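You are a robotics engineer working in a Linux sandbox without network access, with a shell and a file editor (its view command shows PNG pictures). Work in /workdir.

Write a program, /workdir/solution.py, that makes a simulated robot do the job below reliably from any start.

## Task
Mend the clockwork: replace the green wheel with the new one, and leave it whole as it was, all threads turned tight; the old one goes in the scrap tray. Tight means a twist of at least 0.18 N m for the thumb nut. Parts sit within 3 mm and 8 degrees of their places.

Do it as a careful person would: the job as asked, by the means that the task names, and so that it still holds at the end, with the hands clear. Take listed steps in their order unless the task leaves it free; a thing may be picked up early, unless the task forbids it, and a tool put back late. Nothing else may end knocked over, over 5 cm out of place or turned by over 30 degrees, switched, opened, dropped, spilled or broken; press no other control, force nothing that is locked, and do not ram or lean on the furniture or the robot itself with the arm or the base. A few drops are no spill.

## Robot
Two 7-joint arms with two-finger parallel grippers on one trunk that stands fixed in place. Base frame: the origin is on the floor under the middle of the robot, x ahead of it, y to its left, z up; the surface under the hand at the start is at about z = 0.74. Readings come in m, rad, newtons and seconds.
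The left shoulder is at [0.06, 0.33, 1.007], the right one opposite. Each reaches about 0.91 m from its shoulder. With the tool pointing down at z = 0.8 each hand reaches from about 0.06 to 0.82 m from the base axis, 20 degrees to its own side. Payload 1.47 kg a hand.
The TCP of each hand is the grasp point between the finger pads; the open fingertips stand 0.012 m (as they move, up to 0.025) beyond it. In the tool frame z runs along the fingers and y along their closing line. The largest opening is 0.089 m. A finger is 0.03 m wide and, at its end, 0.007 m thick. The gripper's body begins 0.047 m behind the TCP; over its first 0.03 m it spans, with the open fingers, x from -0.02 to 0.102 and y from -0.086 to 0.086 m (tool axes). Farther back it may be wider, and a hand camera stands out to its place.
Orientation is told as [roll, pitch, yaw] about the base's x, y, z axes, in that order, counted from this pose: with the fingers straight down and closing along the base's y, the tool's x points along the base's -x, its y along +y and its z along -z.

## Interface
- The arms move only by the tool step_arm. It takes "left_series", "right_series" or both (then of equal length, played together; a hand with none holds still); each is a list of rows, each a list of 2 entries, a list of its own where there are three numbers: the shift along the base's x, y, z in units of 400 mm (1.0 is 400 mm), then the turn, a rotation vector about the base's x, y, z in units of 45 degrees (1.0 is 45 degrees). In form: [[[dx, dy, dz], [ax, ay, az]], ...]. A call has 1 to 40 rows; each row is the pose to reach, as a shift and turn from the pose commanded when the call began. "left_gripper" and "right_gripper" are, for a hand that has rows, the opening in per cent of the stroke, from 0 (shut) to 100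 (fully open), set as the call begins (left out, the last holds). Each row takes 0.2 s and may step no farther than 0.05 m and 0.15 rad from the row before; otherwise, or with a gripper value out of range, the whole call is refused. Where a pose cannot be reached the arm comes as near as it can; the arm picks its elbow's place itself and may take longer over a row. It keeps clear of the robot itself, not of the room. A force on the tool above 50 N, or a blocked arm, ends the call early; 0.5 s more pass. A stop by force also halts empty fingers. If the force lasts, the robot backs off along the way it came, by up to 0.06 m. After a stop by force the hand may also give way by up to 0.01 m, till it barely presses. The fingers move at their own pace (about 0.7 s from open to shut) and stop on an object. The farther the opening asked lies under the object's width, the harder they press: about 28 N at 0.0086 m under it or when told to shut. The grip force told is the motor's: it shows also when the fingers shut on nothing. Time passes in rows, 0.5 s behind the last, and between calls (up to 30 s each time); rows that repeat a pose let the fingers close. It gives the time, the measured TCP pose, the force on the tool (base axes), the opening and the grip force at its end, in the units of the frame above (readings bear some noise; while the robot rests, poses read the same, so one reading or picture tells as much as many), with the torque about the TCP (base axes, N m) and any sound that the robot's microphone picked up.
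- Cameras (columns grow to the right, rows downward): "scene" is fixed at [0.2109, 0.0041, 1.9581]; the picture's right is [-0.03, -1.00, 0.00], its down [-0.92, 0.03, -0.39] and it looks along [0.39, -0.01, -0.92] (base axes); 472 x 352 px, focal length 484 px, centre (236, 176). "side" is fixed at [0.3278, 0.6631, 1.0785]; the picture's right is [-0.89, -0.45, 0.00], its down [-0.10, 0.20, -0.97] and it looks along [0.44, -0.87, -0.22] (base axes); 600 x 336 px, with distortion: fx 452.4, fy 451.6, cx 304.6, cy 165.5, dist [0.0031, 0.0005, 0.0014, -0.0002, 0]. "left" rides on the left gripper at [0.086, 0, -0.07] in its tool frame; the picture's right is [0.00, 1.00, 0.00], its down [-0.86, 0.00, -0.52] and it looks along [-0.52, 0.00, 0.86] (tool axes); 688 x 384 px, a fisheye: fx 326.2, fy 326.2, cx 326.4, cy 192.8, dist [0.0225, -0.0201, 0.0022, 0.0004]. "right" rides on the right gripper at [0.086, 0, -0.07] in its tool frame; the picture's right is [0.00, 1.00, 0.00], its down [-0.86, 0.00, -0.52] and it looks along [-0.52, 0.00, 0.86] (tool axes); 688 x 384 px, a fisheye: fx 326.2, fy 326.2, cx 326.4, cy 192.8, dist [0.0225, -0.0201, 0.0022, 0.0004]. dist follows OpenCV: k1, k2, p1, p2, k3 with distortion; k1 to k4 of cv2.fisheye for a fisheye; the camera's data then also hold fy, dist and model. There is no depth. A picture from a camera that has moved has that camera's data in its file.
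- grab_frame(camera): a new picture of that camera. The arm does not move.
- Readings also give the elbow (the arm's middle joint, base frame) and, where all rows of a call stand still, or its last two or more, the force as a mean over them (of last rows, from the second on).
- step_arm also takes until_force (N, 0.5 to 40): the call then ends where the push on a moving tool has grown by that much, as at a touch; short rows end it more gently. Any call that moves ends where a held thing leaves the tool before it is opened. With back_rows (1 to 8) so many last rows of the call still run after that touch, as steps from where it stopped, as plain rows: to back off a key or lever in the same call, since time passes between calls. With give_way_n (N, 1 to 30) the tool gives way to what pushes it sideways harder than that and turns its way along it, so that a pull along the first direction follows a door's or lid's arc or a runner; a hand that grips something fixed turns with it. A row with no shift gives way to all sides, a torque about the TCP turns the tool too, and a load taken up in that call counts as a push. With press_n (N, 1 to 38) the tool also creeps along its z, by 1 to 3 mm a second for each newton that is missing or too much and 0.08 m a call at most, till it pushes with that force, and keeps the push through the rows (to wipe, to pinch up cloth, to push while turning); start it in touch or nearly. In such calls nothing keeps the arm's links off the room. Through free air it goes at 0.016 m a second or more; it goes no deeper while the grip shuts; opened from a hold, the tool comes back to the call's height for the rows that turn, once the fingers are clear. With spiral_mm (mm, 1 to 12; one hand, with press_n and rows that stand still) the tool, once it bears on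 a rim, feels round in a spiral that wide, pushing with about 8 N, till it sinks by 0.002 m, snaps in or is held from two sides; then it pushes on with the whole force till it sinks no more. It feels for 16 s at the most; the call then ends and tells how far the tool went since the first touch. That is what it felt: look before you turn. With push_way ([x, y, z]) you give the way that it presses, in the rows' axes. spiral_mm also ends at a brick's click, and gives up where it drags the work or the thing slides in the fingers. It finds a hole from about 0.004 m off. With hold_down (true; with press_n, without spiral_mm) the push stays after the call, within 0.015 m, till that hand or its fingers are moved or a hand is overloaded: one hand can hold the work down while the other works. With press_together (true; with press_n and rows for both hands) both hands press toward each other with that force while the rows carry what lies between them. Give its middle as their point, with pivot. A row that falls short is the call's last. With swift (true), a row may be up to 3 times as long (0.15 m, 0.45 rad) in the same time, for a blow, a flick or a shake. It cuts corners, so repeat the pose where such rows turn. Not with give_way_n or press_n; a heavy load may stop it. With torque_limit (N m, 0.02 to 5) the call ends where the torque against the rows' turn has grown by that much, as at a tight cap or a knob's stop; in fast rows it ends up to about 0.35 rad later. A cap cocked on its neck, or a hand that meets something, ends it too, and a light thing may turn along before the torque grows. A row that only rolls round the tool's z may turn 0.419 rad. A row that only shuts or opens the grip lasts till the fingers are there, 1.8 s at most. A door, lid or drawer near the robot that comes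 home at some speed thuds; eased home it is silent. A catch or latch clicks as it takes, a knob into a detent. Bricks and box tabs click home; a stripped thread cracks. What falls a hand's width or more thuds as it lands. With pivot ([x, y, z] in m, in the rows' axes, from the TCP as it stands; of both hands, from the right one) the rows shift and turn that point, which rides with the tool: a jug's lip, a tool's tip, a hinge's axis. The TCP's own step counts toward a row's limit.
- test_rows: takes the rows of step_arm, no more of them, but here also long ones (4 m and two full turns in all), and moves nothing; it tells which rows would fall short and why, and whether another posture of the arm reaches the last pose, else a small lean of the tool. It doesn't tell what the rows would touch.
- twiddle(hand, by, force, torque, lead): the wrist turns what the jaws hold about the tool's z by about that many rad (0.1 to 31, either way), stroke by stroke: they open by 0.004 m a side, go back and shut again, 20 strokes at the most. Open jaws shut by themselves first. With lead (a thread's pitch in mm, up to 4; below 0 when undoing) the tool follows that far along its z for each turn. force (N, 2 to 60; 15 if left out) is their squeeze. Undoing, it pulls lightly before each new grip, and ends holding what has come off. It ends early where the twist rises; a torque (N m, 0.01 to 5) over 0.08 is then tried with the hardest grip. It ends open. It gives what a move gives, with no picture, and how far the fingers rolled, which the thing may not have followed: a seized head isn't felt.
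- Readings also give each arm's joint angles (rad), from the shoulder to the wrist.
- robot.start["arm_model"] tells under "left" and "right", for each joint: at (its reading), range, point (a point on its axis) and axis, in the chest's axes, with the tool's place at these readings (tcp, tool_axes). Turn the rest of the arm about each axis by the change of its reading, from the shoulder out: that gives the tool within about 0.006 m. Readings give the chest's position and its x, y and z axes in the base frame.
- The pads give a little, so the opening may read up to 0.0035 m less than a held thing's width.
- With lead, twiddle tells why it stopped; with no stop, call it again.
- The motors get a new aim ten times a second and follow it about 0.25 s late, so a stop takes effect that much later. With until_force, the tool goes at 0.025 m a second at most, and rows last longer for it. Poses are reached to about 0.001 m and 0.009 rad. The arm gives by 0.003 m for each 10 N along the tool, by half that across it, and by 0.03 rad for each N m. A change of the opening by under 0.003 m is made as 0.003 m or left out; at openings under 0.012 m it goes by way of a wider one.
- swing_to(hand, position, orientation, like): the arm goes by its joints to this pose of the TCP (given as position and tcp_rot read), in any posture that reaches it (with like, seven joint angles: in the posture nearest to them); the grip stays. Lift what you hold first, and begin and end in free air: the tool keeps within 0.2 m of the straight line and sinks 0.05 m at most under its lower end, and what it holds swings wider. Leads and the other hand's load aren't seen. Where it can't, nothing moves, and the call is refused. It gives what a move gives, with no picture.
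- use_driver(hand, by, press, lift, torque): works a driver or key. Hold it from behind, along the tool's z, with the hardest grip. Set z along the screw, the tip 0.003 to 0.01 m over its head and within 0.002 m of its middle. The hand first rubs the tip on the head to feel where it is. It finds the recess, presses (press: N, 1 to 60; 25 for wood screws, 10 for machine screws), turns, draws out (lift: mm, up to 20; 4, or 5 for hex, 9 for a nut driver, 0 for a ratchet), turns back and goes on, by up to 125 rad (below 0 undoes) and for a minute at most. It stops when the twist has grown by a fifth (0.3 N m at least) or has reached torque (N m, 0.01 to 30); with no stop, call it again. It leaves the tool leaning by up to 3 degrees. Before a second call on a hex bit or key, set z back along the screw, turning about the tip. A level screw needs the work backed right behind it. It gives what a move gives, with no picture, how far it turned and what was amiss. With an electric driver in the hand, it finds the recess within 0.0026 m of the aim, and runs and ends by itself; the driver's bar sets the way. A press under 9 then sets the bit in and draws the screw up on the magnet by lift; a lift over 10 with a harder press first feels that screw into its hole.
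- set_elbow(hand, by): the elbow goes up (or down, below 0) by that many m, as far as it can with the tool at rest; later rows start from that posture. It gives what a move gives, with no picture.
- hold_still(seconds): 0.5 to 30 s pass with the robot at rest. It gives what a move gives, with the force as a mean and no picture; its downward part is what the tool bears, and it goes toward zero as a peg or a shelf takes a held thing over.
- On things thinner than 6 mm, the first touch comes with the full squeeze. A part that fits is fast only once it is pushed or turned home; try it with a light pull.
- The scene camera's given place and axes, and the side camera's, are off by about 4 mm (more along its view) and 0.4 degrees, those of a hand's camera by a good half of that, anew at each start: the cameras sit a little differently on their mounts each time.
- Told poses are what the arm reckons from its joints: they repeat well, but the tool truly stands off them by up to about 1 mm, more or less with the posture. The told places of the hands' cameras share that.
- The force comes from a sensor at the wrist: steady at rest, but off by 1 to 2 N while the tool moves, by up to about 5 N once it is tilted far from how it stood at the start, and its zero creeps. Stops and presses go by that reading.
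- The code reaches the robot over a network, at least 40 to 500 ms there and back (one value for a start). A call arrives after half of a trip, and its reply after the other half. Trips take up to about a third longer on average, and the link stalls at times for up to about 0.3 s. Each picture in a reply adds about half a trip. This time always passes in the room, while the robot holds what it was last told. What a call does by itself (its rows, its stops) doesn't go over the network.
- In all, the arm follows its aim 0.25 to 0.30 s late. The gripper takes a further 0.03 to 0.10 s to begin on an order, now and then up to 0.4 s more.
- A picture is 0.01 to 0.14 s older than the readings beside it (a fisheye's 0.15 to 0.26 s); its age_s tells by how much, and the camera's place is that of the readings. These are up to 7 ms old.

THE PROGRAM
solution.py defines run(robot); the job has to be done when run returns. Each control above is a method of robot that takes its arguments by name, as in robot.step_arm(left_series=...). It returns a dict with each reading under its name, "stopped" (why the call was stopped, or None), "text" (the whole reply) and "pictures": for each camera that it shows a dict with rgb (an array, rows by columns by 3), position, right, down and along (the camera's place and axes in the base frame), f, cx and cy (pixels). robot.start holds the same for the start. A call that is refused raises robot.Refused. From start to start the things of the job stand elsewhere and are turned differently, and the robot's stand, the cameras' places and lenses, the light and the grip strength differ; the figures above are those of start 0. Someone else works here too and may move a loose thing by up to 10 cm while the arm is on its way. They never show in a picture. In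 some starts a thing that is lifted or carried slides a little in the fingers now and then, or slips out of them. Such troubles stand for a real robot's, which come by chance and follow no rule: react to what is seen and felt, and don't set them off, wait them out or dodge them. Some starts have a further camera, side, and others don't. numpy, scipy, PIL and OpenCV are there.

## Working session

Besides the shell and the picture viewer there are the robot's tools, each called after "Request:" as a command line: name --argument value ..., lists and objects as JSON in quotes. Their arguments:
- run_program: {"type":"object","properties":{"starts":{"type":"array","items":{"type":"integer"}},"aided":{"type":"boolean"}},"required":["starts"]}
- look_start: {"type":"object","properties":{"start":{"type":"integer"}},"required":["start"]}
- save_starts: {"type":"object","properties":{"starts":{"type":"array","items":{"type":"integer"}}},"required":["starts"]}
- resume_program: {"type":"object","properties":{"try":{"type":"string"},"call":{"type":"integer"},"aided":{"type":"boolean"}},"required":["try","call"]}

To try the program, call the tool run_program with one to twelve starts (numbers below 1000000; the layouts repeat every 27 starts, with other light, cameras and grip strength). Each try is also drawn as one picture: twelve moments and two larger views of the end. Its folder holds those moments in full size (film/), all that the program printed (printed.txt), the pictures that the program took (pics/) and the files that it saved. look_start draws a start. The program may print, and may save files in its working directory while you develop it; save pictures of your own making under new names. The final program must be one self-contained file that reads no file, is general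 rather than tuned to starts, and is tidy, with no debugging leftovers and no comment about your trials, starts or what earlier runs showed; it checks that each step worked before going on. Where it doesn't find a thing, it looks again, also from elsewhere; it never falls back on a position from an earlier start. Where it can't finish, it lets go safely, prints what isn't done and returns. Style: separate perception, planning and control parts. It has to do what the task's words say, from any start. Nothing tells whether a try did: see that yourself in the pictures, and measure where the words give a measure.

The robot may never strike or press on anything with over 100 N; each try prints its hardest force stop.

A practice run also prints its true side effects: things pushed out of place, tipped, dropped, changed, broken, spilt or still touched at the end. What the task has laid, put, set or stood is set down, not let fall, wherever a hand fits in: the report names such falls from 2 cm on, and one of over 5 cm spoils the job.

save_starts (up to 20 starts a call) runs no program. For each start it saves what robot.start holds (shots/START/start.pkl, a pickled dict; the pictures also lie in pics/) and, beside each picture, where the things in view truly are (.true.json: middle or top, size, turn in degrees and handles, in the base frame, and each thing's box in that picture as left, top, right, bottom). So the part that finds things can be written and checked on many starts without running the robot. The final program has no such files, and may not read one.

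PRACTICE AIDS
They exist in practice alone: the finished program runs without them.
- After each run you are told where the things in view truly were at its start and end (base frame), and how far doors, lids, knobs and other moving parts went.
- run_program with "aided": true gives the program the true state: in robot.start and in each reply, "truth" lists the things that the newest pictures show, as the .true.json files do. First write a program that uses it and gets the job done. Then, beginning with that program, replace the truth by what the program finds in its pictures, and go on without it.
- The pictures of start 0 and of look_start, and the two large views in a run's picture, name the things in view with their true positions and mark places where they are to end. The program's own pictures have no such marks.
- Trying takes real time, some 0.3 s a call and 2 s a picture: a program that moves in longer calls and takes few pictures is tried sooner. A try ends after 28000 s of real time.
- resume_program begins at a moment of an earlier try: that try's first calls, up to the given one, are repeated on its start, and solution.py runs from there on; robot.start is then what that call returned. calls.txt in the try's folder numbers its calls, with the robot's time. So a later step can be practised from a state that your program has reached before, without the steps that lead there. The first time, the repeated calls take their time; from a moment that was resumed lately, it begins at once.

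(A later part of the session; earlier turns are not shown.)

View /workdir/runs/029_start3019/film.png

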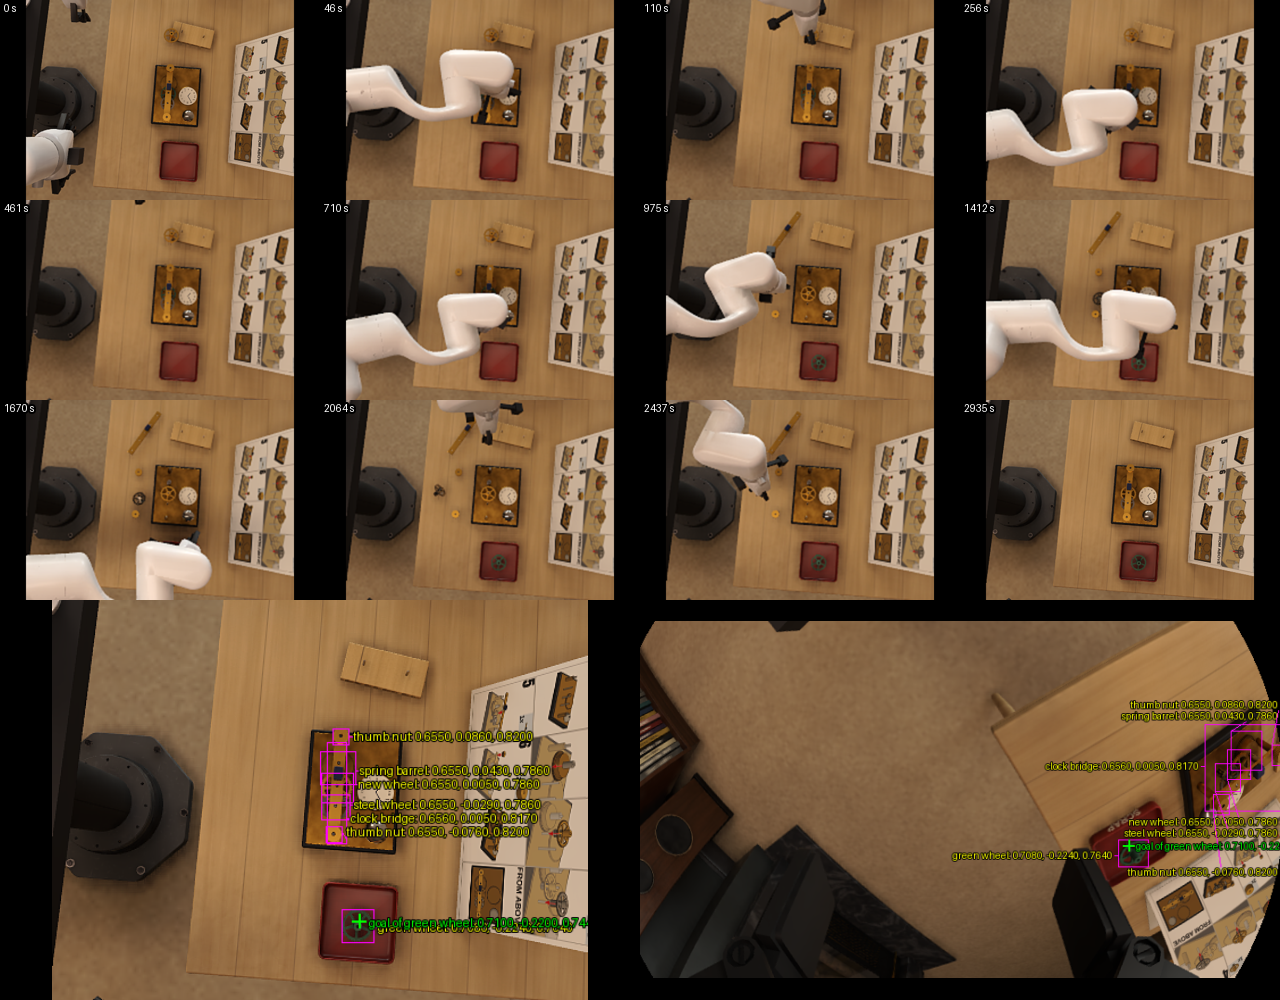

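Request:
run_program --starts '[3020,3021,3022,3023,3024,3025,3026]' --aided false

```text
start 3020: the program ran to its end; ended at 852 s after 460 calls; force stops 0; side effects: none; picture: runs/030_start3020/film.png
truly, at the start (base frame, m): spring barrel middle [0.605, 0.043, 0.786], turned -90.0 degrees; new wheel middle [0.543, 0.2, 0.772], turned 166.0 degrees; steel wheel middle [0.605, -0.029, 0.786], turned -90.0 degrees; clock bridge middle [0.605, 0.005, 0.817], turned -90.0 degrees; thumb nut middle [0.605, 0.086, 0.82], turned -90.0 degrees; thumb nut middle [0.605, -0.076, 0.82], turned -90.0 degrees; green wheel middle [0.605, 0.005, 0.786], turned -90.0 degrees; scrap tray inside top [0.66, -0.22, 0.744], turned -90.0 degrees; wheel stand middle [0.488, 0.193, 0.756], turned -115.0 degrees; yellow plug middle [0.469, 0.422, 0.747], turned 180.0 degrees; blue plug middle [0.524, 0.417, 0.747], turned 180.0 degrees; green plug middle [0.419, 0.467, 0.747], turned 180.0 degrees; clock frame middle [0.635, 0.005, 0.782], turned -90.0 degrees
truly, at the end (base frame, m): spring barrel middle [0.605, 0.043, 0.786], turned -90.0 degrees; new wheel middle [0.605, 0.005, 0.786], turned 161.0 degrees; steel wheel middle [0.605, -0.029, 0.786], turned -90.0 degrees; clock bridge middle [0.605, 0.004, 0.817], turned -90.0 degrees; thumb nut middle [0.605, 0.086, 0.82], turned 38.0 degrees; thumb nut middle [0.605, -0.076, 0.82], turned 77.0 degrees; green wheel middle [0.66, -0.224, 0.764], turned -91.0 degrees; scrap tray inside top [0.66, -0.22, 0.744], turned -90.0 degrees; green plug middle [0.419, 0.467, 0.747], turned 180.0 degrees; yellow plug middle [0.469, 0.422, 0.747], turned 180.0 degrees; blue plug middle [0.524, 0.417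, 0.747], turned 180.0 degrees; wheel stand middle [0.488, 0.193, 0.756], turned -115.0 degrees; red plug middle [0.574, 0.477, 0.747], turned 180.0 degrees; scrap tray middle [0.66, -0.22, 0.751], turned -90.0 degrees
The clockwork is mended.

start 3021: the program ran to its end; ended at 1055 s after 497 calls; force stops 0; side effects: none; picture: runs/030_start3021/film.png
truly, at the start (base frame, m): spring barrel middle [0.605, 0.143, 0.786], turned -90.0 degrees; new wheel middle [0.694, 0.299, 0.76], turned -101.0 degrees; steel wheel middle [0.605, 0.071, 0.786], turned -90.0 degrees; clock bridge middle [0.605, 0.105, 0.817], turned -90.0 degrees; thumb nut middle [0.605, 0.186, 0.82], turned -90.0 degrees; thumb nut middle [0.605, 0.024, 0.82], turned -90.0 degrees; green wheel middle [0.605, 0.105, 0.786], turned -90.0 degrees; scrap tray inside top [0.66, -0.12, 0.744], turned -90.0 degrees; scrap tray middle [0.66, -0.12, 0.751], turned -90.0 degrees; clock frame middle [0.635, 0.105, 0.782], turned -90.0 degrees; wheel stand middle [0.624, 0.364, 0.756], turned -94.0 degrees; yellow plug middle [0.469, 0.522, 0.747], turned 180.0 degrees
truly, at the end (base frame, m): spring barrel middle [0.605, 0.143, 0.786], turned -90.0 degrees; new wheel middle [0.605, 0.105, 0.786], turned -102.0 degrees; steel wheel middle [0.605, 0.071, 0.786], turned -89.0 degrees; clock bridge middle [0.605, 0.105, 0.817], turned -90.0 degrees; thumb nut middle [0.605, 0.186, 0.82], turned 28.0 degrees; thumb nut middle [0.605, 0.024, 0.82], turned 52.0 degrees; green wheel middle [0.661, -0.122, 0.764], turned -90.0 degrees; scrap tray inside top [0.66, -0.12, 0.744], turned -90.0 degrees; yellow plug middle [0.469, 0.522, 0.747], turned 180.0 degrees; green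 plug middle [0.419, 0.567, 0.747], turned 180.0 degrees; blue plug middle [0.524, 0.517, 0.747], turned 180.0 degrees; wheel stand middle [0.624, 0.364, 0.756], turned -94.0 degrees; red plug middle [0.574, 0.577, 0.747], turned 180.0 degrees
The clockwork is mended.

start 3022: the program ran to its end; ended at 937 s after 532 calls; force stops 0; side effects: none; picture: runs/030_start3022/film.png
truly, at the start (base frame, m): spring barrel middle [0.655, 0.043, 0.786], turned -90.0 degrees; new wheel middle [0.545, 0.241, 0.76], turned 30.0 degrees; steel wheel middle [0.655, -0.029, 0.786], turned -90.0 degrees; clock bridge middle [0.655, 0.005, 0.817], turned -90.0 degrees; thumb nut middle [0.655, 0.086, 0.82], turned -90.0 degrees; thumb nut middle [0.655, -0.076, 0.82], turned -90.0 degrees; green wheel middle [0.655, 0.005, 0.786], turned -90.0 degrees; scrap tray inside top [0.71, -0.22, 0.744], turned -90.0 degrees; scrap tray middle [0.71, -0.22, 0.751], turned -90.0 degrees; clock frame middle [0.685, 0.005, 0.782], turned -90.0 degrees; yellow plug middle [0.519, 0.422, 0.747], turned 180.0 degrees; wheel stand middle [0.67, 0.215, 0.756], turned -90.0 degrees; blue plug middle [0.574, 0.417, 0.747], turned 180.0 degrees; green plug middle [0.469, 0.467, 0.747], turned 180.0 degrees
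truly, at the end (base frame, m): spring barrel middle [0.655, 0.043, 0.786], turned -90.0 degrees; new wheel middle [0.655, 0.005, 0.786], turned 25.0 degrees; steel wheel middle [0.655, -0.029, 0.786], turned -80.0 degrees; clock bridge middle [0.655, 0.005, 0.817], turned -90.0 degrees; thumb nut middle [0.655, 0.086, 0.82], turned 75.0 degrees; thumb nut middle [0.655, -0.076, 0.82], turned 93.0 degrees; green wheel middle [0.707, -0.223, 0.764], turned -90.0 degrees; scrap tray inside top [0.71, -0.22, 0.744], turned -90.0 degrees; yellow plug middle [0.519, 0.422, 0.747], turned 180.0 degrees; blue plug middle [0.574, 0.417, 0.747], turned 180.0 degrees; red plug middle [0.624, 0.477, 0.747], turned 180.0 degrees; wheel stand middle [0.67, 0.215, 0.756], turned -90.0 degrees
Could not take off the steel wheel yet: the steel wheel slipped.
The clockwork is mended.

start 3023: the program ran to its end; ended at 927 s after 478 calls; force stops 0; side effects: none; picture: runs/030_start3023/film.png
truly, at the start (base frame, m): spring barrel middle [0.555, 0.193, 0.786], turned -90.0 degrees; new wheel middle [0.523, 0.384, 0.772], turned -99.0 degrees; steel wheel middle [0.555, 0.121, 0.786], turned -90.0 degrees; clock bridge middle [0.555, 0.155, 0.817], turned -90.0 degrees; thumb nut middle [0.555, 0.236, 0.82], turned -90.0 degrees; thumb nut middle [0.555, 0.074, 0.82], turned -90.0 degrees; green wheel middle [0.555, 0.155, 0.786], turned -90.0 degrees; scrap tray inside top [0.61, -0.07, 0.744], turned -90.0 degrees; wheel stand middle [0.59, 0.412, 0.756], turned -81.0 degrees; blue plug middle [0.474, 0.567, 0.747], turned 180.0 degrees; yellow plug middle [0.419, 0.572, 0.747], turned 180.0 degrees; red plug middle [0.524, 0.627, 0.747],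 turned 180.0 degrees; green plug middle [0.369, 0.617, 0.747], turned 180.0 degrees; clock frame middle [0.585, 0.155, 0.782], turned -90.0 degrees; scrap tray middle [0.61, -0.07, 0.751], turned -90.0 degrees
truly, at the end (base frame, m): spring barrel middle [0.555, 0.193, 0.786], turned -90.0 degrees; new wheel middle [0.555, 0.155, 0.786], turned -101.0 degrees; steel wheel middle [0.555, 0.121, 0.786], turned -91.0 degrees; clock bridge middle [0.555, 0.155, 0.817], turned -90.0 degrees; thumb nut middle [0.555, 0.236, 0.82], turned 77.0 degrees; thumb nut middle [0.555, 0.074, 0.82], turned 76.0 degrees; green wheel middle [0.61, -0.07, 0.764], turned -89.0 degrees; scrap tray inside top [0.61, -0.07, 0.744], turned -90.0 degrees; yellow plug middle [0.419, 0.572, 0.747], turned 180.0 degrees; blue plug middle [0.474, 0.567, 0.747], turned 180.0 degrees; wheel stand middle [0.59, 0.412, 0.756], turned -81.0 degrees; green plug middle [0.369, 0.617, 0.747], turned 180.0 degrees; clock frame middle [0.585, 0.155, 0.782], turned -90.0 degrees; red plug middle [0.524, 0.627, 0.747], turned 180.0 degrees
The clockwork is mended.

start 3024: the program ran to its end; ended at 1077 s after 565 calls; force stops 0; side effects: none; picture: runs/030_start3024/film.png
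truly, at the start (base frame, m): spring barrel middle [0.655, 0.093, 0.786], turned -90.0 degrees; new wheel middle [0.556, 0.083, 0.76], turned -67.0 degrees; steel wheel middle [0.655, 0.021, 0.786], turned -90.0 degrees; clock bridge middle [0.655, 0.055, 0.817], turned -90.0 degrees; thumb nut middle [0.655, 0.136, 0.82], turned -90.0 degrees; thumb nut middle [0.655, -0.026, 0.82], turned -90.0 degrees; green wheel middle [0.655, 0.055, 0.786], turned -90.0 degrees; scrap tray inside top [0.71, -0.17, 0.744], turned -90.0 degrees; scrap tray middle [0.71, -0.17, 0.751], turned -90.0 degrees; clock frame middle [0.685, 0.055, 0.782], turned -90.0 degrees; yellow plug middle [0.519, 0.472, 0.747], turned 180.0 degrees; wheel stand middle [0.67, 0.265, 0.756], turned -90.0 degrees; blue plug middle [0.574, 0.467, 0.747], turned 180.0 degrees; green plug middle [0.469, 0.517, 0.747], turned 180.0 degrees
truly, at the end (base frame, m): spring barrel middle [0.655, 0.093, 0.786], turned -90.0 degrees; new wheel middle [0.655, 0.055, 0.786], turned -67.0 degrees; steel wheel middle [0.655, 0.02, 0.786], turned -90.0 degrees; clock bridge middle [0.655, 0.055, 0.817], turned -90.0 degrees; thumb nut middle [0.655, 0.136, 0.82], turned -5.0 degrees; thumb nut middle [0.655, -0.026, 0.82], turned 92.0 degrees; green wheel middle [0.708, -0.174, 0.764], turned -90.0 degrees; scrap tray inside top [0.71, -0.17, 0.744], turned -90.0 degrees; yellow plug middle [0.519, 0.472, 0.747], turned 180.0 degrees; blue plug middle [0.574, 0.467, 0.747], turned 180.0 degrees; red plug middle [0.624, 0.527, 0.747], turned 180.0 degrees; wheel stand middle [0.67, 0.265, 0.756], turned -90.0 degrees
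Could not fit the steel wheel yet: the steel wheel slipped.
The clockwork is mended.

start 3025: the program ran to its end; ended at 1251 s after 580 calls; force stops 0; side effects: none; picture: runs/030_start3025/film.png
truly, at the start (base frame, m): spring barrel middle [0.655, 0.093, 0.786], turned -90.0 degrees; new wheel middle [0.668, 0.347, 0.76], turned -36.0 degrees; steel wheel middle [0.655, 0.021, 0.786], turned -90.0 degrees; clock bridge middle [0.655, 0.055, 0.817], turned -90.0 degrees; thumb nut middle [0.655, 0.136, 0.82], turned -90.0 degrees; thumb nut middle [0.655, -0.026, 0.82], turned -90.0 degrees; green wheel middle [0.655, 0.055, 0.786], turned -90.0 degrees; scrap tray inside top [0.71, -0.17, 0.744], turned -90.0 degrees; wheel stand middle [0.67, 0.265, 0.756], turned -90.0 degrees; clock frame middle [0.685, 0.055, 0.782], turned -90.0 degrees; blue plug middle [0.574, 0.467, 0.747], turned 180.0 degrees; yellow plug middle [0.519, 0.472, 0.747], turned 180.0 degrees; red plug middle [0.624, 0.527, 0.747], turned 180.0 degrees; scrap tray middle [0.71, -0.17, 0.751], turned -90.0 degrees; green plug middle [0.469, 0.517, 0.747], turned 180.0 degrees; clock leaflet middle [0.972, 0.101, 0.873], turned -92.0 degrees
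truly, at the end (base frame, m): spring barrel middle [0.655, 0.093, 0.786], turned -90.0 degrees; new wheel middle [0.655, 0.055, 0.786], turned -66.0 degrees; steel wheel middle [0.655, 0.021, 0.786], turned -90.0 degrees; clock bridge middle [0.656, 0.054, 0.817], turned -90.0 degrees; thumb nut middle [0.655, 0.136, 0.82], turned 56.0 degrees; thumb nut middle [0.655, -0.026, 0.82], turned 27.0 degrees; green wheel middle [0.709, -0.174, 0.764], turned -90.0 degrees; scrap tray inside top [0.71, -0.17, 0.744], turned -90.0 degrees; blue plug middle [0.574, 0.467, 0.747], turned 180.0 degrees; red plug middle [0.624, 0.527, 0.747], turned 180.0 degrees; wheel stand middle [0.67, 0.265, 0.756], turned -90.0 degrees
Could not take off the left thumb nut yet: the left thumb nut slipped.
Could not take off the right thumb nut yet: the right thumb nut slipped.
Could not fit the new wheel yet: the new wheel slipped.
The clockwork is mended.

start 3026: the program ran to its end; ended at 1145 s after 493 calls; force stops 0; side effects: none; picture: runs/030_start3026/film.png
truly, at the start (base frame, m): spring barrel middle [0.605, 0.043, 0.786], turned -90.0 degrees; new wheel middle [0.604, 0.189, 0.772], turned -71.0 degrees; steel wheel middle [0.605, -0.029, 0.786], turned -90.0 degrees; clock bridge middle [0.605, 0.005, 0.817], turned -90.0 degrees; thumb nut middle [0.605, 0.086, 0.82], turned -90.0 degrees; thumb nut middle [0.605, -0.076, 0.82], turned -90.0 degrees; green wheel middle [0.605, 0.005, 0.786], turned -90.0 degrees; scrap tray inside top [0.66, -0.22, 0.744], turned -90.0 degrees; wheel stand middle [0.608, 0.188, 0.756], turned -105.0 degrees; clock frame middle [0.635, 0.005, 0.782], turned -90.0 degrees; yellow plug middle [0.469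, 0.422, 0.747], turned 180.0 degrees; blue plug middle [0.524, 0.417, 0.747], turned 180.0 degrees; green plug middle [0.419, 0.467, 0.747], turned 180.0 degrees; scrap tray middle [0.66, -0.22, 0.751], turned -90.0 degrees; red plug middle [0.574, 0.477, 0.747], turned 180.0 degrees
truly, at the end (base frame, m): spring barrel middle [0.605, 0.043, 0.786], turned -90.0 degrees; new wheel middle [0.605, 0.005, 0.786], turned -69.0 degrees; steel wheel middle [0.605, -0.029, 0.786], turned -90.0 degrees; clock bridge middle [0.605, 0.005, 0.817], turned -90.0 degrees; thumb nut middle [0.605, 0.086, 0.82], turned 46.0 degrees; thumb nut middle [0.605, -0.076, 0.82], turned 77.0 degrees; green wheel middle [0.66, -0.222, 0.764], turned -90.0 degrees; scrap tray inside top [0.66, -0.22, 0.744], turned -90.0 degrees; green plug middle [0.419, 0.467, 0.747], turned 180.0 degrees; yellow plug middle [0.469, 0.422, 0.747], turned 180.0 degrees; blue plug middle [0.524, 0.417, 0.747], turned 180.0 degrees; red plug middle [0.574, 0.477, 0.747], turned 180.0 degrees; wheel stand middle [0.608, 0.188, 0.756], turned -105.0 degrees; scrap tray middle [0.66, -0.22, 0.751], turned -90.0 degrees
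Could not fit the bridge yet: the fingers did not close on the bridge.
The clockwork is mended.
```

```bash
cd /workdir && for f in runs/028_*/solution.py runs/029_*/solution.py runs/030_*/solution.py solution.py; do md5sum < $f; done | sort | uniq -c; P="runs/028_*/printed.txt runs/029_*/printed.txt runs/030_*/printed.txt"; echo mended $(grep -l "is mended" $P | wc -l); echo slips $(cat $P | grep -c slipped) in $(grep -l slipped $P | wc -l); echo other $(cat $P | grep "Could not" | grep -vc slipped); echo any $(grep -l "Could not" $P | wc -l); cat $P | grep "Could not" | grep -v slipped
```

```text
     28 de20df3b6ab87b2972c7db04bdc2be4b  -
mended 27
slips 12 in 8
other 6
any 12
Could not fit the new wheel yet: the new wheel is not where it was.
Could not put the green wheel in the scrap tray yet: the fingers did not close on the green wheel.
Could not fit the new wheel yet: the fingers did not close on the new wheel.
Could not fit the new wheel yet: the fingers did not close on the new wheel.
Could not fit the steel wheel yet: the fingers did not close on the steel wheel.
Could not fit the bridge yet: the fingers did not close on the bridge.
```

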